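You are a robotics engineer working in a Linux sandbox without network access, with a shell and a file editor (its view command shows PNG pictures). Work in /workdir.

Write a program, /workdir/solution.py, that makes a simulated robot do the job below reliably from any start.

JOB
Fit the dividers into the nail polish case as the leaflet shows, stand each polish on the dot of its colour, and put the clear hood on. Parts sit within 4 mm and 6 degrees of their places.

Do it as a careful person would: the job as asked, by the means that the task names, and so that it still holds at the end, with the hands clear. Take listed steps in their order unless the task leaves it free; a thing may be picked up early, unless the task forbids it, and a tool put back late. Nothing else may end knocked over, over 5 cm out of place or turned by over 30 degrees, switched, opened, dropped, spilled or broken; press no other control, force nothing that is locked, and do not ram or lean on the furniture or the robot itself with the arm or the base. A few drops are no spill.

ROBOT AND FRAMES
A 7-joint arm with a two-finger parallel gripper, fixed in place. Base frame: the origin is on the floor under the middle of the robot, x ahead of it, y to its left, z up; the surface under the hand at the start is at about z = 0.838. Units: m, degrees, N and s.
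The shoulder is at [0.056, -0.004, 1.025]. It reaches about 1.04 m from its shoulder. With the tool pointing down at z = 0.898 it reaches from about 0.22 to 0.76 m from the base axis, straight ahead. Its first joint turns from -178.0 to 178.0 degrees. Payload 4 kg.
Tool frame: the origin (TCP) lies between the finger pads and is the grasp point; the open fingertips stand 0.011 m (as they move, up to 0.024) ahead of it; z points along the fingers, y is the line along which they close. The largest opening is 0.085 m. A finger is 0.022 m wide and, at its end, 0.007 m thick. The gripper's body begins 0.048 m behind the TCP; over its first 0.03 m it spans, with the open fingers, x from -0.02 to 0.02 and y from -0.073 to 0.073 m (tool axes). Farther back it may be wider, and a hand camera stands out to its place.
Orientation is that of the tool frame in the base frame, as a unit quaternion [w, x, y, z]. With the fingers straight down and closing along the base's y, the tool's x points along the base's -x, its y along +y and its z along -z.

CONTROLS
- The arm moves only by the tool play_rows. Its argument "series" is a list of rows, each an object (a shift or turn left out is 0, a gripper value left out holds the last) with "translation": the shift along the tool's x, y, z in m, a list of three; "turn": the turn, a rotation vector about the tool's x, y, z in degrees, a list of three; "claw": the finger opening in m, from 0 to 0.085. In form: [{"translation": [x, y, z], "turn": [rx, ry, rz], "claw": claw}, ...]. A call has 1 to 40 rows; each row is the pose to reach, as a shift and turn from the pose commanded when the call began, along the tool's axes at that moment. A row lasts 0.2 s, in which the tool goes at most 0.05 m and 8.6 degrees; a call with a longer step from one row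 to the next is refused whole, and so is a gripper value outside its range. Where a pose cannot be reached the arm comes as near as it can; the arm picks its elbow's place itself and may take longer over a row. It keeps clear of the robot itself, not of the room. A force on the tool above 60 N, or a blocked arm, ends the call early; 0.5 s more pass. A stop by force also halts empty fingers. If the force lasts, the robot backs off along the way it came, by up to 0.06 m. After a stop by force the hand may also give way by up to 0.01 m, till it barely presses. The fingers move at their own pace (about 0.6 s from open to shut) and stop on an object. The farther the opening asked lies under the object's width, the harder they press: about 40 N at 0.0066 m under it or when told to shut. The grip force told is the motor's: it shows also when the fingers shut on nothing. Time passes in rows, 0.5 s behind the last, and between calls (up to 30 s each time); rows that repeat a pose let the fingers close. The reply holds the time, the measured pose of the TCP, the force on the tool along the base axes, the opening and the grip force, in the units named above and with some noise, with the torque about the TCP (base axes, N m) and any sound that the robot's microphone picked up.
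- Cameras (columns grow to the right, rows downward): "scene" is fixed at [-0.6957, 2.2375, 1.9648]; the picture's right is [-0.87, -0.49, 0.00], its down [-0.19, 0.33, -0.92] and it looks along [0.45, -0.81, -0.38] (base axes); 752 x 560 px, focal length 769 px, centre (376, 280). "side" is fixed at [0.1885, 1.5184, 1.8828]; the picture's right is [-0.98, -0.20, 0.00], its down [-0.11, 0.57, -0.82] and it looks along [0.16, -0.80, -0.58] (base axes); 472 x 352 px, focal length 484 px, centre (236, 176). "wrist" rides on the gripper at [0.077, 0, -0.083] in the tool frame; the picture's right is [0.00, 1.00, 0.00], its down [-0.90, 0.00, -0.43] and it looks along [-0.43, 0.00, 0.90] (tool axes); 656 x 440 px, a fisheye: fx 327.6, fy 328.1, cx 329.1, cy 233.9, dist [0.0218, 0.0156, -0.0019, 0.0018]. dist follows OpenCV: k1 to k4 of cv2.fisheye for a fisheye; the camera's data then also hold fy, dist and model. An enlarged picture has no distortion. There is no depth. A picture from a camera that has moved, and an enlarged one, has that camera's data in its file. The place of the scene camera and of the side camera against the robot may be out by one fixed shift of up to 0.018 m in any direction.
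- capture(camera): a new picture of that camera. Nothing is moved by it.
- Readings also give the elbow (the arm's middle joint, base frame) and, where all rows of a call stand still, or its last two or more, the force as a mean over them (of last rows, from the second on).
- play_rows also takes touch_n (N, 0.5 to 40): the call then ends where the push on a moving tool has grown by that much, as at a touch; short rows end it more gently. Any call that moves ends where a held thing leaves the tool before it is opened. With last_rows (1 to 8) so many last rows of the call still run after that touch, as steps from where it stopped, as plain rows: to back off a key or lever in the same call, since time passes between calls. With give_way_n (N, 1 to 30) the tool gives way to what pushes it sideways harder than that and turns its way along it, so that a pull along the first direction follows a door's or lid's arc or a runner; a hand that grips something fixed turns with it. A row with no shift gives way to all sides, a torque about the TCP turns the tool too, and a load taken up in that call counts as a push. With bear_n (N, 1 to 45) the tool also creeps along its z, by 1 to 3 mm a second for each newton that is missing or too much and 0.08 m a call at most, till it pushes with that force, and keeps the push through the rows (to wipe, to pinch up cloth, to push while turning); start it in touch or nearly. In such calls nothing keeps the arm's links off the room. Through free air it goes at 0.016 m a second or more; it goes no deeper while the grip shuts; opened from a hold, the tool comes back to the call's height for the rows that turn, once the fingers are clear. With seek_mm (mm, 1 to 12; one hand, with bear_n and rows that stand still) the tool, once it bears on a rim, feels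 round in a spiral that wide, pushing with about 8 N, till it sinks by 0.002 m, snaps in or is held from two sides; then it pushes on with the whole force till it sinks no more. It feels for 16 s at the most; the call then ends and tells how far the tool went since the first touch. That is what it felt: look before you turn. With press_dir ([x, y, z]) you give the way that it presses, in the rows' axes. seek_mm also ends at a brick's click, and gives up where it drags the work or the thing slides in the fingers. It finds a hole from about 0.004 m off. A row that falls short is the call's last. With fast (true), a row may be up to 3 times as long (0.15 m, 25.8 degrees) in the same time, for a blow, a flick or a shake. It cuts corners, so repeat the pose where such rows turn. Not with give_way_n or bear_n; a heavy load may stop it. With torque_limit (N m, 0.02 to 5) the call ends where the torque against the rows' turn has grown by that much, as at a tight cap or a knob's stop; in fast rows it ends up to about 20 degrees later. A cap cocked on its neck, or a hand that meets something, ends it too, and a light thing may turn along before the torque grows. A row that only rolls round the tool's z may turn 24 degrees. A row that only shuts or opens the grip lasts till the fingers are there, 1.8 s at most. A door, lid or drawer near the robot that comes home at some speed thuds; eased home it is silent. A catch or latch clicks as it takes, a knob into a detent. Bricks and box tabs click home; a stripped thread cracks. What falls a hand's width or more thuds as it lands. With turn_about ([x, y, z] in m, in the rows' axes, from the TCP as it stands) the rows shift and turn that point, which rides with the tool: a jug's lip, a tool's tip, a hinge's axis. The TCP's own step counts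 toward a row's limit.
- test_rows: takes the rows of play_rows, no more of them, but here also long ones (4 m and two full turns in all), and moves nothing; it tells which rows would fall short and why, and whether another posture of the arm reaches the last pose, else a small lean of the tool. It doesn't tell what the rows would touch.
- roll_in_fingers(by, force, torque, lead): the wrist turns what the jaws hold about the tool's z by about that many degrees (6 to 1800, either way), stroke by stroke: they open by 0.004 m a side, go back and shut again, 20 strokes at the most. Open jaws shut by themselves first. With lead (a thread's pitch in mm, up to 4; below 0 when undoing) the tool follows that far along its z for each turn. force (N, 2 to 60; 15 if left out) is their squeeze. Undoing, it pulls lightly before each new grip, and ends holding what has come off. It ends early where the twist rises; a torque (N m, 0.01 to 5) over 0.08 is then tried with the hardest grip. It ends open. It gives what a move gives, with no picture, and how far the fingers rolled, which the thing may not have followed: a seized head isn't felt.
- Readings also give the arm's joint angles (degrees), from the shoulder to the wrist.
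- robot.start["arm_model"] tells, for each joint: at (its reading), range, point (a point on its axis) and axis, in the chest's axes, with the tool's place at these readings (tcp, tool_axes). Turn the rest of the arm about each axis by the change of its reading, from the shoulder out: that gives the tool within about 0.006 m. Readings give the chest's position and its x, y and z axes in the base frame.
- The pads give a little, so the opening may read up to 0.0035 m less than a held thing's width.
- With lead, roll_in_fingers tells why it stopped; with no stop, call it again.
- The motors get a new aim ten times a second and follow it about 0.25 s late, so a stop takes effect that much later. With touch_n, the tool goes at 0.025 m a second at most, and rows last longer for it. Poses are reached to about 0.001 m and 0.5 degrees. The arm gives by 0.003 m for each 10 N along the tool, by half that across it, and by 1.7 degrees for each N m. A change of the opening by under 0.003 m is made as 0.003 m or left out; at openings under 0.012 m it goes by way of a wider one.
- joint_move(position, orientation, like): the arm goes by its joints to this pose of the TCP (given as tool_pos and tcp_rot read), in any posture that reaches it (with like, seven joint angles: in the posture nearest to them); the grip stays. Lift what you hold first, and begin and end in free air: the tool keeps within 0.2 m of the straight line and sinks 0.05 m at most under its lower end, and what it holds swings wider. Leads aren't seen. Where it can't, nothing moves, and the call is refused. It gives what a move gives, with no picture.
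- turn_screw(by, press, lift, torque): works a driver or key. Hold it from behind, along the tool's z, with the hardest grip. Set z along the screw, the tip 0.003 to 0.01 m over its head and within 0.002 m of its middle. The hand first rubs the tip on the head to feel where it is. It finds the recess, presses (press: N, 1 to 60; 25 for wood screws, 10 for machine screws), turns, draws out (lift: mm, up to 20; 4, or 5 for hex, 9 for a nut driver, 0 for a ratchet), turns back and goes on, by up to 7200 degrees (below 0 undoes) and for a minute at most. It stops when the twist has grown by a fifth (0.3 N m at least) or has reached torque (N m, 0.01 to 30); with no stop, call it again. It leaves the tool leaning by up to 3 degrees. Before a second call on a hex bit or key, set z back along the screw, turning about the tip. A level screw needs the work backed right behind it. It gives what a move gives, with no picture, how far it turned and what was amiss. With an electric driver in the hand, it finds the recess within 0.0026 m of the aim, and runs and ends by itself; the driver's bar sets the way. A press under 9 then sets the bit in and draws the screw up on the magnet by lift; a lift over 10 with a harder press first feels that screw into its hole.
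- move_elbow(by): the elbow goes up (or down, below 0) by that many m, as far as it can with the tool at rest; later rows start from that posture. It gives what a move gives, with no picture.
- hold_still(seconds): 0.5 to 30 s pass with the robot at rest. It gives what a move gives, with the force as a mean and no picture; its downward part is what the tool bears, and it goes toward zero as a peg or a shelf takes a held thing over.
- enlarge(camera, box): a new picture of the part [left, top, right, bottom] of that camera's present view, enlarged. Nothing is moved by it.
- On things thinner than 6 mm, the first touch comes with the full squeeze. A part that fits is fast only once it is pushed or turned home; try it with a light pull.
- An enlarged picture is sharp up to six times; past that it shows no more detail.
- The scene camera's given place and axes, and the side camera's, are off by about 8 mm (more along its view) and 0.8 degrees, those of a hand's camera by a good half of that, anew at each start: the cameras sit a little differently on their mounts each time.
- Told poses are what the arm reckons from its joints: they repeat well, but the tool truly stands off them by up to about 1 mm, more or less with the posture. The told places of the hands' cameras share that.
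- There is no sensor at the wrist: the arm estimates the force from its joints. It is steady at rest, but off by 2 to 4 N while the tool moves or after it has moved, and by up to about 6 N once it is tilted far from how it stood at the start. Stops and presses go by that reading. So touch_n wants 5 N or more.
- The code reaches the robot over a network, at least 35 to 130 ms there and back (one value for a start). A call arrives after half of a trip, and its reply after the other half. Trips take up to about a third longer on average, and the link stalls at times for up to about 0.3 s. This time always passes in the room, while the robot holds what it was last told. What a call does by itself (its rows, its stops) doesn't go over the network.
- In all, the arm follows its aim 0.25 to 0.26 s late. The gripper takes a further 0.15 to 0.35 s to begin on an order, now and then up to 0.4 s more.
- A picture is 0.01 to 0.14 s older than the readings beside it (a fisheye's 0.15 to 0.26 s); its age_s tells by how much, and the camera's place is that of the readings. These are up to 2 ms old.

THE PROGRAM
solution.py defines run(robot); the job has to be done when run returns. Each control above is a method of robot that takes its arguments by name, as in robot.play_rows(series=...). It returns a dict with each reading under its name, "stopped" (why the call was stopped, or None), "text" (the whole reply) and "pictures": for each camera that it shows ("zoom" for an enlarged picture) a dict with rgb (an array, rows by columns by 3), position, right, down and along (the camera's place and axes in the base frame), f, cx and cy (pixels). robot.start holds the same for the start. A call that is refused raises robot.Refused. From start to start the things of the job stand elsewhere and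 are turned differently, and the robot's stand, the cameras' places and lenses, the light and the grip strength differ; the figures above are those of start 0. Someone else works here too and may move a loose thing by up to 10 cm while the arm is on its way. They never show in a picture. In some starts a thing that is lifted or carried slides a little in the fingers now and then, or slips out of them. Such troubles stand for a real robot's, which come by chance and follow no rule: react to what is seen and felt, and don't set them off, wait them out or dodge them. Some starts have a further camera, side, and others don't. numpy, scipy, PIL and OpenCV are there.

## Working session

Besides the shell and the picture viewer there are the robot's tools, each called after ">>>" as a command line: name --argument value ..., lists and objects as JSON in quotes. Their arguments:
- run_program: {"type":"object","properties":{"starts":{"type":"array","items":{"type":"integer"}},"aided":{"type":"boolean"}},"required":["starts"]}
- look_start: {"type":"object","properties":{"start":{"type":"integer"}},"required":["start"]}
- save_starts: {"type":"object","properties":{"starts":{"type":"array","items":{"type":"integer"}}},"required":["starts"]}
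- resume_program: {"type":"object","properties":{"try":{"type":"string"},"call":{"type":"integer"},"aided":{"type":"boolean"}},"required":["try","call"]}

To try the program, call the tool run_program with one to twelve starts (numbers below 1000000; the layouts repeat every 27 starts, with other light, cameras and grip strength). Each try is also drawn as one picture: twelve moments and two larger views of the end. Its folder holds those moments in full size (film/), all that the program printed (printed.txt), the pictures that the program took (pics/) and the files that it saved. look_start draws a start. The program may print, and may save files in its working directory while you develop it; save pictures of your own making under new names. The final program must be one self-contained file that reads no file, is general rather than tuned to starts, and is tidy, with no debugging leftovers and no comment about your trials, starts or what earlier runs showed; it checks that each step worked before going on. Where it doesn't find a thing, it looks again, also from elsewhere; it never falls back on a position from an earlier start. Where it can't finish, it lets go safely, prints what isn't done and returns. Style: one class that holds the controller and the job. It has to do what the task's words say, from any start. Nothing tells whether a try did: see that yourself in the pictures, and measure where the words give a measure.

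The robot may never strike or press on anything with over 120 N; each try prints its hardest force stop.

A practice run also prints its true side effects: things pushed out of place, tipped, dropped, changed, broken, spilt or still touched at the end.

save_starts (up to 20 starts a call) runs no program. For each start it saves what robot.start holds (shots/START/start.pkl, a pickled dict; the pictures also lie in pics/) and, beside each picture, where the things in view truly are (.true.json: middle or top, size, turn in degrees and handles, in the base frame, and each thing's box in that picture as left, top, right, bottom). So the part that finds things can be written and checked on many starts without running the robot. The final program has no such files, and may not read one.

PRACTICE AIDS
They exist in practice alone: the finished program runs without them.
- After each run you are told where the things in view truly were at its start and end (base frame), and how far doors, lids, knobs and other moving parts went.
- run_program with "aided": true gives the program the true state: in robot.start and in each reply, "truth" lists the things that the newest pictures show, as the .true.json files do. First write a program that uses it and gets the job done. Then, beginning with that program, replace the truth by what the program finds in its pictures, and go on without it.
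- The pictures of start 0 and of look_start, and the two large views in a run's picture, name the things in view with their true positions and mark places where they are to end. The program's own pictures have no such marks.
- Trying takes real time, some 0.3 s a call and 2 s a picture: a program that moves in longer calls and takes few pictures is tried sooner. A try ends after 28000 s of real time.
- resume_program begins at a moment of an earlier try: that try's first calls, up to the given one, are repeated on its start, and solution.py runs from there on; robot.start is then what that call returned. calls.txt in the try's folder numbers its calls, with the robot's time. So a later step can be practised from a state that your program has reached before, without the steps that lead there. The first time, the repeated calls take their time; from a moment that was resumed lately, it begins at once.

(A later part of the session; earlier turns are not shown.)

```bash
cd /workdir && cat src/a_head.py src/b_fit.py
```

```text
"""Assemble the nail polish case: dividers, nine polishes, hood."""
from contextlib import suppress
from itertools import product
from types import SimpleNamespace as Record

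import cv2
import numpy as np
from scipy import ndimage
from scipy.optimize import least_squares
from scipy.spatial.transform import Rotation

# Measures in m. Heights of parts count from their own foot.
COUNTER = 0.838
BOARD = COUNTER + 0.008
FLOOR = COUNTER + 0.012
WALL = 0.034
BASE = np.array([0.078, 0.069])
RIM = np.array([0.0707, 0.0616])
PITCH = np.array([0.046, 0.040])
DOT = 0.012
PLATE, BEVEL = 0.004, 0.001
LENGTH = {'grey': 0.1312, 'brown': 0.1132}
SLOT = {'grey': 0.023, 'brown': 0.020}
HOOD = np.array([0.0755, 0.0665, 0.0787])
KNOB, KNOB_TOP = 0.012, 0.104
BODY = np.array([[0.0, 0.014], [0.001, 0.0149], [0.029, 0.0149], [0.031, 0.0136], [0.036, 0.008]])
CAP = np.array([[0.037, 0.0082], [0.0705, 0.0076], [0.072, 0.006]])

# The leaflet's order, with each dot's place in the case's own axes.
DOTS = {'teal': (1, 1), 'blue': (0, 1), 'purple': (-1, 1),
        'green': (1, 0), 'white': (0, 0), 'pink': (-1, 0),
        'yellow': (1, -1), 'orange': (0, -1), 'red': (-1, -1)}
# A colour's range of hue, how softly that ends, and the saturations at which it is full and gone again.
PAINT = {'teal': (165, 192, 10, 0.33, 2), 'blue': (215, 240, 10, 0.40, 2), 'purple': (262, 292, 10, 0.40, 2),
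         'green': (95, 145, 12, 0.36, 2), 'pink': (308, 343, 8, 0.18, 0.62), 'yellow': (51, 66, 4, 0.38, 2),
         'orange': (20, 34, 4, 0.52, 2), 'red': (348, 371, 7, 0.52, 2), 'wood': (37, 48, 4, 0.20, 0.8),
         'brown': (8, 30, 5, 0.30, 2), 'brass': (44, 58, 4, 0.48, 2)}

UP = np.array([0.0, 0.0, 1.0])
CAMERA = np.array([0.077, 0.0, -0.083])
CAMERA_AXES = np.array([[0.0, -0.9028, -0.43], [1.0, 0.0, 0.0], [0.0, -0.43, 0.9028]])
OPEN = 0.085
RECENT_LAYERS = {}


# ------------------------------------------------------------------ geometry

def unit(v):
    return v / np.maximum(np.linalg.norm(v, axis=-1, keepdims=True), 1e-12)


def ramp(x, low, high):
    return np.clip((x - low) / (high - low), 0.0, 1.0)


def wrap(angle, period=2 * np.pi):
    return (angle + period / 2) % period - period / 2


def spin(vector):
    return cv2.Rodrigues(np.asarray(vector, float))[0]


def turn_of(axes):
    return Rotation.from_matrix(axes).as_rotvec()


def heading(angle):
    return np.array([np.cos(angle), np.sin(angle), 0.0])


def azimuth(v):
    return np.arctan2(v[1], v[0])


def level(point, z):
    return np.array([point[0], point[1], z])


def pose(place, axes):
    matrix = np.eye(4)
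    matrix[:3, :3], matrix[:3, 3] = axes, place
    return matrix


def flat_pose(x, y, z, yaw):
    return pose([x, y, z], spin(yaw * UP))


def shifted(frame, shift):
    return pose(frame[:3, 3] + shift, frame[:3, :3])


def nudged(frame, change):
    """The frame shifted along, and turned about, its own axes."""
    return frame @ pose(change[:3], spin(change[3:6]))


def change_between(frame, other):
    change = np.linalg.inv(frame) @ other
    return np.concatenate([change[:3, 3], turn_of(change[:3, :3])])


def carry(frame, points):
    return points @ frame[:3, :3].T + frame[:3, 3]


def tilt_of(frame):
    return np.degrees(np.arccos(np.clip(frame[2, 2], -1, 1)))


def along(axis):
    """Axes whose z is the given direction."""
    x = unit(np.cross(axis, UP)) if abs(axis[2]) < 0.9 else unit(np.cross([0.0, 1.0, 0.0], axis))
    return np.column_stack([x, np.cross(axis, x), axis])


def hand_axes(yaw, lean=0.0):
    """Fingers down, the tool's x along yaw, the fingers leaning that way by lean."""
    return spin(yaw * UP) @ np.diag([1.0, -1.0, -1.0]) @ spin([0.0, lean, 0.0])


def reach_of_tips(opening):
    """How far the fingertips stand ahead of the TCP."""
    return 0.024 - 0.93 * (0.0571 - np.sqrt(0.0571 ** 2 - (opening / 2 - 0.005) ** 2))


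def corners(xs, ys, zs):
    return np.array([[x, y, z] for x in xs for y in ys for z in zs])


def finger_hulls(opening):
    """The fingers and their links as convex point sets in the tool's axes."""
    y, tip = opening / 2, reach_of_tips(opening)
    knee = 0.062 + 0.011 * opening / OPEN
    hulls = [np.vstack([corners((-0.011, 0.011), (y, y + 0.0075), (tip,)),
                        corners((-0.011, 0.011), (y, y + 0.013), (tip - 0.018, tip - 0.038))]),
             np.vstack([corners((-0.018, 0.018), (y, y + 0.029), (tip - 0.038,)),
                        corners((-0.02, 0.02), (0.004, knee), (-0.062, -0.078))])]
    return hulls + [hull * [1, -1, 1] for hull in hulls]


# ------------------------------------------------------------------ pictures

def project(view, points):
    local = (points - view.place) @ view.axes
    x, y, z = local[..., 0], local[..., 1], local[..., 2]
    if view.dist is None:
        scale = 1 / np.maximum(z, 1e-3)
    else:
        radius = np.maximum(np.hypot(x, y), 1e-9)
        angle = np.arctan2(radius, z)
        scale = angle * np.polyval([*view.dist[::-1], 1.0], np.minimum(angle, 1.4) ** 2) / radius
    return np.stack([view.fx * x * scale + view.cx, view.fy * y * scale + view.cy], -1)


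def sample(image, pixels):
    """The image's values at these pixels, 0 outside it."""
    flat = np.clip(pixels.reshape(-1, 2), -9, 9999).astype(np.float32)
    grid = np.vstack([flat, np.zeros((1024 - len(flat) % 1024, 2), np.float32)]).reshape(-1, 1024, 2)
    values = cv2.remap(np.asarray(image, np.float32), grid, None, cv2.INTER_LINEAR)
    return values.reshape(-1, *image.shape[2:])[:len(flat)].reshape(*pixels.shape[:-1], *image.shape[2:])


def blur(image, sigma):
    return cv2.GaussianBlur(image, (0, 0), sigma)


def aim(view, mount):
    """Set the view's place and axes from the told ones and the camera's error on its mount."""
    true = nudged(view.told, mount)
    view.place, view.axes = true[:3, 3], true[:3, :3]
    view.tool = view.told @ np.linalg.inv(pose(CAMERA, CAMERA_AXES))


def read_view(picture, mount, balance, opening):
    left, _, right = np.linalg.svd(np.column_stack([picture[k] for k in ('right', 'down', 'along')]))
    fisheye = picture.get('model') == 'fisheye'
    view = Record(told=pose(picture['position'], left @ right), fx=picture['f'],
                  fy=picture.get('fy', picture['f']), cx=picture['cx'] - 0.3 * fisheye,
                  cy=picture['cy'] - 0.4 * fisheye, dist=np.array(picture['dist']) if fisheye else None,
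                  rgb=picture['rgb'], balance=np.float32(balance), token=object(),
                  ground=np.zeros(picture['rgb'].shape[:2], bool))
    aim(view, mount)
    clear = np.ones(view.rgb.shape[:2], np.uint8)
    for hull in finger_hulls(opening) + [corners((-0.021, 0.021), (-0.043, 0.043), (-0.048, -0.078))]:
        dense = (hull[:, None, None] + np.linspace(0, 1, 5)[:, None] * (hull - hull[:, None])[:, :, None])
        pixels = np.clip(project(view, carry(view.tool, dense.reshape(-1, 3))), -2e4, 2e4)
        cv2.fillConvexPoly(clear, cv2.convexHull(pixels.round().astype(np.int32)), 0)
    margin = 2 * int(0.012 * view.fx) + 1
    view.clear = cv2.erode(clear, np.ones((margin, margin), np.uint8))
    return view


def speckle(view):
    """Where an enlarged picture shows the counter's grain, whose edges run every way."""
    millimetre = np.clip(view.fx * 1e-3 * max(-view.axes[2, 2], 0.5) / (view.place[2] - COUNTER), 1.3, 12)
    smooth = blur(layer(view, 'edges')[..., 0], 0.5 * millimetre)
    slopes = np.stack([cv2.Sobel(smooth, -1, 1, 0), cv2.Sobel(smooth, -1, 0, 1)]) * millimetre / 8
    dx, dy = slopes / (np.hypot(*slopes) + 0.02)
    xx, xy, yy = (blur(square, 1.5 * millimetre) for square in (dx * dx, dx * dy, dy * dy))
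    return ramp(blur(xx + yy - np.hypot(xx - yy, 2 * xy), millimetre), 0.06, 0.2)


def hsv_of(view):
    return cv2.split(cv2.cvtColor(blur(view.rgb * view.balance, 0.8), cv2.COLOR_RGB2HSV))


def log_of(view):
    return np.log(blur(view.rgb * view.balance, 0.7) + 0.1)


def draw_layer(view, name):
    if name == 'edges':
        red, green, blue = cv2.split(log_of(view))
        return cv2.merge([(red + green + blue) / 3, 2 * (red - green), 2 * (green - blue)])
    if name == 'tint':
        return np.clip(log_of(view) @ np.float32([2.5, -5, 2.5]), -0.45, 0.35)
    if name == 'ground':
        return speckle(view) if view.dist is None else view.ground
    hue, saturation, value = hsv_of(view)
    if name == 'light':
        return np.log(value + 0.1)
    if name == 'dark':
        return ramp(value, 0.75, 0.4) * ramp(saturation, 0.45, 0.3)
    if name in ('white', 'grey'):
        return (ramp(saturation, 0.24, 0.14) * ramp(log_of(view) @ np.float32([0.5, 0.5, -1]), 0.16, 0.07)
                * (ramp(value, 0.4, 0.7) if name == 'white' else ramp(value, 1.35, 1.15)) * (1 - layer(view, 'ground')))
    low, high, soft, full, gone = PAINT[name]
    return (ramp(abs(wrap(hue - (low + high) / 2, 360)) - (high - low) / 2, soft, 0) * ramp(value, 0.05, 0.12)
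            * ramp(saturation, 0.6 * full, full) * ramp(saturation, gone, gone - 0.12))


def layer(view, name):
    """A picture of how much each pixel looks like the named colour or kind of surface."""
    key = view.token, name
    image = RECENT_LAYERS.pop(key) if key in RECENT_LAYERS else np.asarray(draw_layer(view, name), np.float32)
    RECENT_LAYERS[key] = image
    while sum(kept.nbytes for kept in RECENT_LAYERS.values()) > 55e6:
        del RECENT_LAYERS[next(iter(RECENT_LAYERS))]
    return image


def plan_grid(low, high, step):
    xs, ys = np.arange(low[0], high[0], step), np.arange(low[1], high[1], step)
    return np.stack([*np.meshgrid(xs, ys), np.zeros((len(ys), len(xs)))], -1).astype(np.float32)


def plan_map(views, name, grid, z):
    """A layer seen from above on the plane at z, as a mean over the views."""
    total, weight = 0.0, 0.3
    for view in views:
        pixels = project(view, grid + z * UP)
        clear = sample(view.clear, pixels)
        total, weight = total + clear * sample(layer(view, name), pixels), weight + clear
    return (total / weight).astype(np.float32)


def peaks(score, count, apart):
    rows, columns = np.nonzero(score == ndimage.maximum_filter(score, apart))
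    order = np.argsort(-score[rows, columns])[:count]
    return list(zip(rows[order], columns[order]))


def scan(views, pattern, centre, reach, yaws, count, step=0.002):
    """The best (score, x, y, yaw) of a pattern of (layer, z, points, weight) near the centre."""
    half = int(max(np.linalg.norm(points, axis=1).max() for _, _, points, _ in pattern) / step) + 2
    grid = plan_grid(centre[:2] - reach - half * step, centre[:2] + reach + half * step, step)
    maps = {key: blur(plan_map(views, key[0], grid, key[1]), 0.7) for key in {part[:2] for part in pattern}}
    rows, columns = grid.shape[0] - 2 * half, grid.shape[1] - 2 * half
    best, best_yaw = np.full((rows, columns), -9, np.float32), np.zeros((rows, columns))
    for yaw in yaws:
        score = np.zeros((rows, columns), np.float32)
        for name, z, points, weight in pattern:
            for i, j in np.round(points @ spin(yaw * UP)[:2, :2].T / step).astype(int) + half:
                score += maps[name, z][j:j + rows, i:i + columns] * np.float32(weight / len(points))
        best_yaw[score > best] = yaw
        best = np.maximum(best, score)
    return [(float(best[j, i]), *grid[j + half, i + half, :2].astype(float), best_yaw[j, i])
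            for j, i in peaks(best, count, int(0.03 / step))]


# ------------------------------------------------------------------ outlines
# An outline gives, for a camera at `eye` in the thing's own axes, points on the thing's edges,
# the tangent at each (half the stretch that the point stands for) and the way out of the thing.

def line(start, end, out, spacing=0.008):
    start, end = np.array(start, float), np.array(end, float)
    count = max(1, round(np.linalg.norm(end - start) / spacing))
    points = start + (np.arange(count)[:, None] + 0.5) / count * (end - start)
    return np.hstack([points, np.tile((end - start) / count * 0.45, (count, 1)), np.tile(out, (count, 1))])


def ring(centre, radius, count):
    out = np.array([heading(a) for a in np.arange(count) * 2 * np.pi / count])
    return np.hstack([centre + radius * out, np.cross(UP, out) * radius * 1.6 / count, out])


def frame_lines(half, z, inset=0.004, sign=1):
    (a, b), (c, d) = half, half - inset
    return np.vstack([line([-c, s * b, z], [c, s * b, z], [0, s * sign, 0]) for s in (-1, 1)]
                     + [line([s * a, -d, z], [s * a, d, z], [s * sign, 0, 0]) for s in (-1, 1)])


def box_edges(low, high, eye, creases=True, spacing=0.008):
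    """The edges of a box that the eye sees: its silhouette and, if asked, those inside it."""
    found = []
    for k in range(3):
        i, j = (k + 1) % 3, (k + 2) % 3
        for si, sj in ((-1, -1), (-1, 1), (1, -1), (1, 1)):
            start, out = np.array(low, float), np.zeros(3)
            start[i], start[j] = (low, high)[si > 0][i], (low, high)[sj > 0][j]
            out[i], out[j] = si, sj
            faces = int(si * (eye[i] - start[i]) > 0) + int(sj * (eye[j] - start[j]) > 0)
            if faces == 1 or (faces == 2 and creases):
                end = start.copy()
                end[k] = high[k]
                found.append(line(start, end, out, spacing))
    return np.vstack(found)


def behind(points, eye, z):
    """Where the lines from the eye to the points cross the height z."""
    return points[:, :2] + (eye[:2] - points[:, :2]) * (z - points[:, 2:3]) / (eye[2] - points[:, 2:3])


def dots_outline(eye, colours=DOTS):
    edges = np.vstack([ring(level(PITCH * DOTS[colour], 0.0), DOT, 16) for colour in colours])
    return edges[np.all(abs(behind(edges[:, :3], eye, WALL)) < RIM - 0.008, axis=1)]


def case_outline(eye):
    base = box_edges(level(-BASE, -0.012), level(BASE, 0.0), eye, creases=False)
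    base = base[np.any(abs(behind(base[:, :3], eye, WALL)) > RIM + 0.002, axis=1)]
    return np.vstack([frame_lines(RIM, WALL), frame_lines(RIM - PLATE, WALL, sign=-1), base])


def divider_outline(eye, kind):
    half, slot = LENGTH[kind] / 2, SLOT[kind]
    edges = box_edges([-half, -PLATE / 2, 0.0], [half, PLATE / 2, WALL], eye, spacing=0.005)
    open_side = WALL if kind == 'grey' else 0.0
    edges = edges[(abs(abs(edges[:, 0]) - slot) > 0.0045) | (abs(edges[:, 2] - open_side) > 1e-4)]
    near = np.sign(eye[1]) * PLATE / 2
    cuts = [line([x, near, WALL / 2], [x, near, open_side], [-side, 0, 0], 0.006)
            for side in (-1, 1) for x in (side * 0.0026 - slot, side * 0.0026 + slot)]
    if kind == 'grey':
        cuts += [line([x, -PLATE / 2, WALL], [x, PLATE / 2, WALL], [-side, 0, 0])
                 for side in (-1, 1) for x in (side * 0.0028 - slot, side * 0.0028 + slot)]
    return np.vstack([edges] + cuts)


def divider_ends(eye, kind):
    """The short edges, with their bevels, that an eye in the divider's own plane sees."""
    half, low = LENGTH[kind] / 2, WALL - BEVEL
    marks = [(half + BEVEL, BEVEL), (half + BEVEL, low), (half, WALL), (-half, WALL)]
    if kind == 'grey':
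        marks += [(slot + x, z) for slot in (-SLOT[kind], SLOT[kind]) for x, z in ((0.0036, WALL), (-0.0026, low), (-0.0036, WALL))]
    return np.array([[np.sign(eye[0]) * x, 0, z, 0, 0.0013, 0, 1, 0, 0] for x, z in marks])


def hood_outline(eye):
    return box_edges(level(-HOOD, 0.0), HOOD, eye, creases=False, spacing=0.012)


def turned_outline(eye, profile, spacing=0.006):
    """The silhouette of a convex turned part, given as rows of height and radius."""
    ray = unit(profile[:, 0].mean() * UP - eye)
    side = unit(np.cross(UP, ray) + [1e-9, 0.0, 0.0])
    ahead = np.cross(ray, side)
    angles = (np.arange(16) + 0.5) * np.pi / 8
    out = np.cos(angles)[:, None] * side + np.sin(angles)[:, None] * ahead
    rim = profile[np.argmax(out[:, 2:] * profile[:, 0] + np.hypot(out[:, :1], out[:, 1:2]) * profile[:, 1], 1)]
    parts = [np.hstack([rim[:, :1] * UP + rim[:, 1:] * unit(out * [1, 1, 0]), np.cross(ray, out) * 0.0012, out])]
    first, last = profile[profile[:, 1] > 0.9 * profile[:, 1].max()][[0, -1], 0]
    for height in np.arange(first + 0.003, last - 0.002, spacing / max(ahead[2], 0.2)):
        radius = np.interp(height, *profile.T)
        parts += [np.hstack([height * UP + s * radius * side, ahead * 0.002, s * side])[None] for s in (-1, 1)]
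    return np.vstack(parts)


def covered(points, eye, profile, margin):
    """Whether the eye sees the points within a turned part's silhouette."""
    rays = unit(points - eye)
    heights = np.linspace(profile[0, 0], profile[-1, 0], 12)
    crossings = eye + rays[:, None] * ((heights - eye[2]) / np.where(abs(rays[:, 2:]) < 1e-6, 1e-6, rays[:, 2:]))[..., None]
    return np.any(np.hypot(crossings[..., 0], crossings[..., 1]) < np.interp(heights, *profile.T) + margin, 1)


def polish_outline(eye):
    body, cap = turned_outline(eye, BODY), turned_outline(eye, CAP)
    return np.vstack([body[~covered(body[:, :3], eye, CAP, 0.002)], cap[~covered(cap[:, :3], eye, BODY, 0.002)]])


def collar_outline(eye):
    """The two edges of the gold ring under a bottle's cap, on the side that faces the eye."""
    edges = np.vstack([ring(height * UP, 0.0084, 24) for height in (0.037, 0.040)])
    facing = edges[:, 6:] @ unit(eye - 0.038 * UP) > 0.7 * np.hypot(*unit(eye - 0.038 * UP)[:2])
    return edges[facing & (unit(eye - 0.038 * UP)[2] > -0.5)]


def knob_outline(eye):
    return turned_outline(eye, np.array([[KNOB_TOP - 0.018, KNOB], [KNOB_TOP - 0.002, KNOB], [KNOB_TOP, KNOB - 0.002]]))


# ------------------------------------------------------------------ fitting

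def eye_of(view, frame):
    return (view.place - frame[:3, 3]) @ frame[:3, :3]


def edge_probe(view, frame, outline):
    """The outline's points that the view shows, with their pixels, tangents and outward normals."""
    edges = outline(eye_of(view, frame))
    pixels, ahead, outside = project(view, carry(frame, np.stack(
        [edges[:, :3], edges[:, :3] + edges[:, 3:6], edges[:, :3] + 0.001 * edges[:, 6:]])))
    tangents = ahead - pixels
    normals = unit(tangents[:, ::-1] * [1, -1])
    normals *= np.where(np.sum(normals * (outside - pixels), 1) < 0, -1, 1)[:, None]
    seen = (sample(view.clear, pixels) > 0.99) & (np.linalg.norm(tangents, axis=1) > 0.7)
    return edges[seen, :3], pixels[seen], tangents[seen], normals[seen]


def edge_strength(view, name, pixels, tangents, normals, span):
    """How strong an edge crosses each normal, pixel by pixel from -span to span."""
    steps = np.arange(-span - 1, span + 2)
    spots = (pixels[:, None, None] + steps[:, None, None] * normals[:, None, None]
             + np.linspace(-1, 1, 5)[:, None] * tangents[:, None, None])
    values = sample(layer(view, name), spots).mean(2)
    drop = values[:, :-2] - values[:, 2:]
    strength = np.linalg.norm(drop, axis=2) if drop.ndim == 3 else np.maximum(drop, 0)
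    return strength * (sample(view.clear, spots[:, :, 2]) > 0.99)[:, 1:-1]


def nearest_edges(strength, expected, window):
    """The offset and strength of the best edge near each expected offset."""
    span, rows = strength.shape[1] // 2, np.arange(len(strength))
    offsets = np.arange(-span, span + 1)
    crest = np.zeros_like(strength)
    crest[:, 1:-1] = strength[:, 1:-1] * (strength[:, 1:-1] >= np.maximum(strength[:, :-2], strength[:, 2:]))
    near = np.exp(-0.5 * ((offsets - expected[:, None]) / np.reshape(window, (-1, 1))) ** 2)
    k = np.clip(np.argmax(np.sqrt(crest) * near, 1), 1, 2 * span - 1)
    before, top, after = strength[rows, k - 1], crest[rows, k], strength[rows, k + 1]
    return k - span + np.clip(0.5 * (before - after) / np.minimum(before - 2 * top + after, -1e-6), -1, 1), top


def fit(views, frame, cues, spread, pivot=None, rounds=3):
    """Fit a thing's pose to its edges. cues: (outline, layer, weight); spread: the doubt about the
    pose, three shifts in mm and three turns in degrees, in its own axes or the pivot's. Gives the
    pose and, from 0 to 1, how well its edges are borne out."""
    offset_of_pivot = np.eye(4) if pivot is None else np.linalg.inv(frame) @ pivot

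    def changed(by):
        return nudged(frame @ offset_of_pivot, by) @ np.linalg.inv(offset_of_pivot)

    spread = np.array(spread, float) * np.repeat([1e-3, np.pi / 180], 3)
    random, total, support = np.random.default_rng(0), np.zeros(6), 0.0
    for stage in range(rounds):
        reach = 0.3 ** stage
        rows = []
        for view in views:
            for outline, name, weight in cues:
                points, pixels, tangents, normals = edge_probe(view, frame, outline)
                if not len(points):
                    continue
                moved = np.stack([carry(changed(1e-4 * way), points) for way in np.eye(6)])
                slope = np.sum((project(view, moved) - pixels) * normals, 2).T * spread * 1e4
                scale = view.fx * 1e-3 / np.linalg.norm(carry(frame, points) - view.place, axis=1)
                rows.append((view, name, pixels, tangents, normals, slope, scale, np.full(len(points), weight)))
        if not rows:
            return frame, 0.0
        slope, scale, weight = (np.concatenate([row[k] for row in rows]) for k in (5, 6, 7))
        span = int(np.clip(2.5 * reach * np.linalg.norm(slope, axis=1).max(), 8, 120))
        strength = np.vstack([edge_strength(*row[:5], span) for row in rows])
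        typical = max(np.median(strength.max(1)), 0.04)
        merit = (strength / (strength + typical) * weight[:, None]).astype(np.float32)

        change, index = np.zeros(6), np.arange(len(slope))
        for width in reach * np.array([1.0, 0.5, 0.25, 0.1])[stage:]:
            smooth = ndimage.gaussian_filter1d(merit, max(0.7, 0.15 * width * np.median(np.linalg.norm(slope, axis=1))))
            trials = change + width * random.standard_normal((1200, 6)) * random.uniform(0, 1.3, (1200, 1))
            at = np.clip(np.round(trials @ slope.T).astype(int) + span, 0, 2 * span)
            change = trials[np.argmax(smooth[index, at].sum(1) / weight.sum() - 0.004 * ((total + trials) ** 2).sum(1))]

        window = np.maximum(1.2, 0.5 * scale)
        for _ in range(4):
            offset, top = nearest_edges(strength, slope @ change, window)
            sure = top / (top + 0.5 * typical)
            trust = weight * sure / (1 + ((offset - slope @ change) / (0.6 * window)) ** 2) ** 2 / window ** 2
            change = np.linalg.solve(slope.T * trust @ slope + np.eye(6), slope.T @ (trust * offset) - total)
        borne = ramp(abs(offset - slope @ change), 1.6 * window, 0.8 * window) * ramp(top, 0.02, 0.08)
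        support = float(np.sum(weight * borne) / (weight.sum() + 5))
        frame, total = changed(change * spread), total + change
    return frame, support


def contrast(views, frame, outline, name, depth=0.003):
    """How much more of a layer lies just inside the outline than just outside it."""
    inside, outside, count = 0.0, 0.0, 8.0
    for view in views:
        edges = outline(eye_of(view, frame))
        pixels = project(view, carry(frame, edges[:, :3] + np.reshape([-depth, depth], (2, 1, 1)) * unit(edges[:, 6:])))
        seen = sample(view.clear, pixels).min(0)
        values = sample(layer(view, name), pixels) * seen
        inside, outside, count = inside + values[0].sum(), outside + values[1].sum(), count + seen.sum()
    return float((inside - outside) / count)


def calibrate(views, case, mount):
    """Fit the camera's error on its mount, and the case's pose, to the dots in several views."""
    state = np.concatenate([mount, case[:3, 3], [azimuth(case[:3, 0])]])
    for window in (6.0, 3.0, 1.5):
        marks = []
        for view in views:
            aim(view, state[:6])
            guess = find_case([view], case[:3, 3], 0.05)[0][1] if window > 5 else flat_pose(*state[6:])
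            seen, support = fit([view], guess, [(dots_outline, 'light', 1.0)],
                                np.array([1, 1, 1, 0.15, 0.15, 0.4]) * window, rounds=2)
            points, pixels, tangents, normals = edge_probe(view, seen, dots_outline)
            if support > 0.5:
                offset, _ = nearest_edges(edge_strength(view, 'light', pixels, tangents, normals, 6), 0 * pixels[:, 0], 1.5)
                marks.append((view, points, pixels + offset[:, None] * normals, normals))

        def misfit(trial):
            errors = [trial[:3] / 0.004, trial[3:6] / 0.007, [(trial[8] - FLOOR) / 0.00005]]
            for mark_view, mark_points, mark_pixels, mark_normals in marks:
                aim(mark_view, trial[:6])
                error = np.sum((project(mark_view, carry(flat_pose(*trial[6:]), mark_points)) - mark_pixels) * mark_normals, 1)
                errors.append(error / (1 + (error / (2 * window)) ** 2) ** 0.25)
            return np.concatenate(errors)

        if len(marks) < 4:
            return None
        result = least_squares(misfit, state, x_scale=1e-3)
        state = result.x
    return (state[:6], flat_pose(*state[6:])) if np.median(abs(result.fun)) < 1.0 else None
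```

```bash
cd /workdir && cat src/c_find.py
```

```text
# ------------------------------------------------------------------ finding things

def patch(half, count, middle=(0.0, 0.0)):
    xs, ys = (np.linspace(-h, h, n) + m for h, n, m in zip(half, count, middle))
    return corners(xs, ys, (0.0,))[:, :2]


def border(half, count=5):
    points = patch(half, (count, count))
    return points[np.any(abs(points) >= np.array(half) - 1e-9, axis=1)]


def outline_of(name):
    if name in DOTS:
        return polish_outline
    if name in LENGTH:
        return lambda eye: divider_outline(eye, name)
    return hood_outline if name == 'hood' else case_outline


def cues_of(name):
    outline = outline_of(name)
    if name in DOTS:
        return [(outline, name, 1.0), (outline, 'edges', 0.6)]
    if name == 'hood':
        return [(outline, 'tint', 1.0), (outline, 'edges', 0.4), (knob_outline, 'edges', 0.6)]
    return [(outline, 'edges', 1.0)] + [(dots_outline, 'light', 1.0)] * (name == 'case')


def nearest_views(views, point, count):
    showing = [view for view in views if sample(view.clear, project(view, point[None]))[0] > 0.99]
    return sorted(showing, key=lambda view: np.linalg.norm(view.place - point))[:count]


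def find_case(views, centre, reach, seated=()):
    pattern = [(colour, FLOOR + 0.034 * (colour in seated), PITCH * np.array([DOTS[colour]]), 0.1) for colour in DOTS]
    pattern += [('white', FLOOR + WALL, border(RIM - 0.002), 0.5), ('dark', FLOOR + WALL, border(RIM - 0.002), -0.3),
                ('dark', FLOOR, border(BASE - 0.003), 0.3), ('dark', FLOOR, patch(PITCH * 1.5, (4, 4)) * 0.9, 0.3)]
    found = []
    for score, x, y, yaw in scan(views, pattern, centre, reach, np.radians(np.arange(0, 360, 3)), 2, 0.003):
        guess = flat_pose(x, y, FLOOR, yaw)
        inside = {name: guess @ seat_of(name) for name in seated if name != 'hood'}
        frame, support = fit([hidden(view, inside) for view in nearest_views(views, guess[:3, 3], 4)], guess,
                             cues_of('case'), [3, 3, 0.01, 0.01, 0.01, 2.5])
        found.append((score * support, frame))
    return sorted(found, key=lambda item: -item[0])


def find_row(views, case):
    """A frame on the middle line of the polishes' board, level with the case, with y away from the robot."""
    pattern = [('wood', BOARD, border((0.135, 0.075), 7), 1.0), ('wood', BOARD, patch((0.1, 0.04), (5, 3)), 1.0),
               ('wood', BOARD, border((0.155, 0.095), 7), -1.0)]
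    _, x, y, yaw = scan(views, pattern, case[:3, 3], 0.4, np.radians(np.arange(0, 180, 3)), 1, 0.006)[0]
    row = flat_pose(x, y, COUNTER, yaw + np.pi * (heading(yaw + np.pi / 2) @ (case[:3, 3] - SHOULDER) < 0))
    return shifted(row, row[:3, 0] * (row[:3, 0] @ (case[:3, 3] - row[:3, 3])))


def find_hood(views, centre, reach):
    top, knob = COUNTER + 0.004 + HOOD[2], COUNTER + KNOB_TOP - 0.002
    pattern = [('brass', knob, patch((0.006, 0.006), (3, 3)), 0.6), ('brass', knob, border((0.025, 0.025), 3), -0.6),
               ('tint', top, border(HOOD[:2] - 0.006, 6), 2.0), ('tint', top, border(HOOD[:2] + 0.008, 6), -1.5),
               ('tint', top, patch((0.04, 0.04), (2, 2)), 0.5)]
    found = []
    for _, x, y, yaw in scan(views, pattern, centre, reach, np.radians(np.arange(0, 180, 3)), 5, 0.003):
        near = nearest_views(views, np.array([x, y, top]), 3)
        for turn in (0, np.pi / 2):
            frame, support = fit(near, flat_pose(x, y, COUNTER + 0.004, yaw + turn), cues_of('hood'), [4, 4, 4, 0.3, 0.3, 3])
            found.append((support * ramp(contrast(near, frame, knob_outline, 'brass', 0.002), -0.3, 0.3), frame))
    return sorted(found, key=lambda item: -item[0])


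def find_dividers(views, kind, centre, reach, count):
    half = LENGTH[kind] / 2
    pattern = [(kind, BOARD + height, patch((half - 0.004, 0), (12, 1)), 0.5) for height in (0.02, 0.03)]
    pattern += [(kind, BOARD + 0.032, patch((half - 0.004, 0.014), (8, 2)), -0.8),
                (kind, BOARD + 0.03, patch((half + 0.006, 0), (2, 1)), -0.2)]
    found = []
    for _, x, y, yaw in scan(views, pattern, centre, reach, np.radians(np.arange(0, 180, 2)), count):
        near = nearest_views(views, np.array([x, y, BOARD]), 3)
        ground = BOARD if plan_map(near, 'wood', carry(flat_pose(x, y, 0, yaw), ring(0 * UP, 0.03, 12)[:, :3]), BOARD).mean() > 0.15 else COUNTER
        frame, support = fit(near, flat_pose(x, y, ground, yaw), cues_of(kind), [4, 3, 0.5, 2, 0.1, 2])
        found.append((support * ramp(contrast(near, frame, outline_of(kind), kind, 0.002), -0.1, 0.4), frame))
    return sorted(found, key=lambda item: -item[0])


def lying_polish(middle, angle, ground=COUNTER):
    """The pose of a bottle that lies with its body's middle at this place, its cap toward the angle."""
    return pose(level(middle, ground + 0.0147) - 0.016 * heading(angle), along(heading(angle)))


def settled(frame):
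    """A bottle's pose made exact where it nearly stands, or nearly lies, on the counter or a board."""
    middle = frame[:3, 3] + 0.016 * frame[:3, 2]
    for ground in (COUNTER, BOARD):
        if tilt_of(frame) < 6 and abs(frame[2, 3] - ground) < 0.004:
            return flat_pose(*(middle + 0.02 * frame[:3, 2])[:2], ground, 0.0)
        if abs(tilt_of(frame) - 90) < 7 and abs(middle[2] - 0.0147 - ground) < 0.004:
            return lying_polish(middle, azimuth(frame[:3, 2]), ground)
    return pose(frame[:3, 3], along(frame[:3, 2]))


def doubt_about(name, frame):
    """How far a resting part may be from its known pose, in mm and degrees along and about its own axes."""
    if name not in DOTS:
        return [3, 3, 0.3, 0.1, 0.1, 2] if name == 'hood' else [0.7, 2, 0.05, 1, 0.05, 1.5]
    if tilt_of(frame) < 1:
        return [3, 3, 0.05, 0.01, 0.01, 0.01]
    return [3, 0.3, 4, 0.3, 5, 0.01] if abs(tilt_of(frame) - 90) < 0.1 else [2, 2, 2, 4, 4, 0.01]


def circle(radius, count=8):
    return ring(np.zeros(3), radius, count)[:, :2]


def polish_at(views, colour, spot, ground):
    """The best (score, pose) of a bottle that stands, leans or lies near the spot."""
    standing = [(colour, ground + 0.016, patch((0.008, 0.008), (3, 3)), 1.0), (colour, ground + 0.016, circle(0.026), -1.0),
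                (colour, ground + 0.06, circle(0.003, 4), 0.7), (colour, ground + 0.06, circle(0.02), -0.7)]
    lying = [(colour, ground + 0.015, points, weight) for points, weight in (
        (patch((0.011, 0.01), (3, 3)), 1.0), (patch((0.013, 0.003), (4, 2), (0.038, 0)), 0.8),
        (patch((0.012, 0.022), (3, 2)), -0.7), (patch((0.012, 0.015), (3, 2), (0.04, 0)), -0.7),
        (patch((0.044, 0.005), (2, 3), (0.02, 0)), -0.4))]

    def judged(guess, spread):
        frame, support = fit(views, guess, cues_of(colour), spread)
        return support * contrast(views, frame, polish_outline, colour), frame

    _, x, y, _ = scan(views, standing, spot, 0.03, [0.0], 1)[0]
    found = [judged(flat_pose(x, y, ground, 0.0), [3, 3, 4, 0.01, 0.01, 0.01])]
    _, x, y, yaw = scan(views, lying, spot, 0.03, np.radians(np.arange(0, 360, 10)), 1)[0]
    found.append(judged(lying_polish([x, y], yaw, ground), [3, 4, 3, 0.5, 7, 0.01]))
    leaning = [judged(frame, [3, 3, 3, 10, 10, 0.01]) for _, frame in found]
    return max(found + [(0.8 * score, frame) for score, frame in leaning], key=lambda item: item[0])


def find_polish(views, colour, centre, reach, others, ground=COUNTER + 0.004):
    step = 0.003
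    grid = plan_grid(centre[:2] - reach - 0.03, centre[:2] + reach + 0.03, step)
    paint = blur(plan_map(views, colour, grid, ground + 0.016), 0.005 / step)
    wide = cv2.morphologyEx(paint, cv2.MORPH_OPEN, cv2.getStructuringElement(cv2.MORPH_ELLIPSE, (17, 17)))
    blobs = paint - wide
    for name, frame in others.items():
        half = bounds(name).max(0)[:2] + 0.01 * (name not in DOTS)
        blobs *= np.any(abs(carry(np.linalg.inv(frame), grid + frame[2, 3] * UP)[..., :2]) > half, -1) | (name in DOTS)
    blobs = blur(blobs, 0.005 / step)[10:-10, 10:-10]
    spots = [level(grid[j + 10, i + 10], ground + 0.016) for j, i in peaks(blobs, 12 if colour == 'white' else 4, int(0.04 / step))
             if blobs[j, i] > max(0.25 * blobs.max(), 0.03)]
    found = [polish_at(near, colour, spot, ground) for spot in spots if (near := nearest_views(views, spot, 6))]
    return sorted(found, key=lambda item: -item[0])


def find_held(view, name, frame, width):
    """The pose of a part in the fingers, where it may have slid down or swung, and how well that is borne out."""
    kind, across, clear = kind_of(name), view.tool[:3, 1], view.clear.copy()
    gap = project(view, carry(view.tool, corners((-0.085, 0.03), (-width / 2 - 0.0004, width / 2 + 0.0004), (-0.005, 0.03))))
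    cv2.fillConvexPoly(clear, cv2.convexHull(gap.round().astype(np.int32)), 1)
    view, cues = Record(**{**vars(view), 'clear': clear}), cues_of(kind)
    if kind in LENGTH:
        cues = [(outline_of(kind), 'edges', 0.3), (lambda eye: divider_ends(eye, kind), 'edges', 5.0)]
    elif kind in DOTS:
        cues = [(polish_outline, 'edges', 1.0), (collar_outline, 'edges', 1.0)]
    ahead = unit(np.cross(across, UP))
    pivot = pose(carry(view.tool, (reach_of_tips(width) - 0.01) * UP), np.column_stack([ahead, across, np.cross(ahead, across)]))
    return fit([view], frame, cues, [0.8, 0.3, 4, 0.2, 1.5, 0.3], pivot)
```

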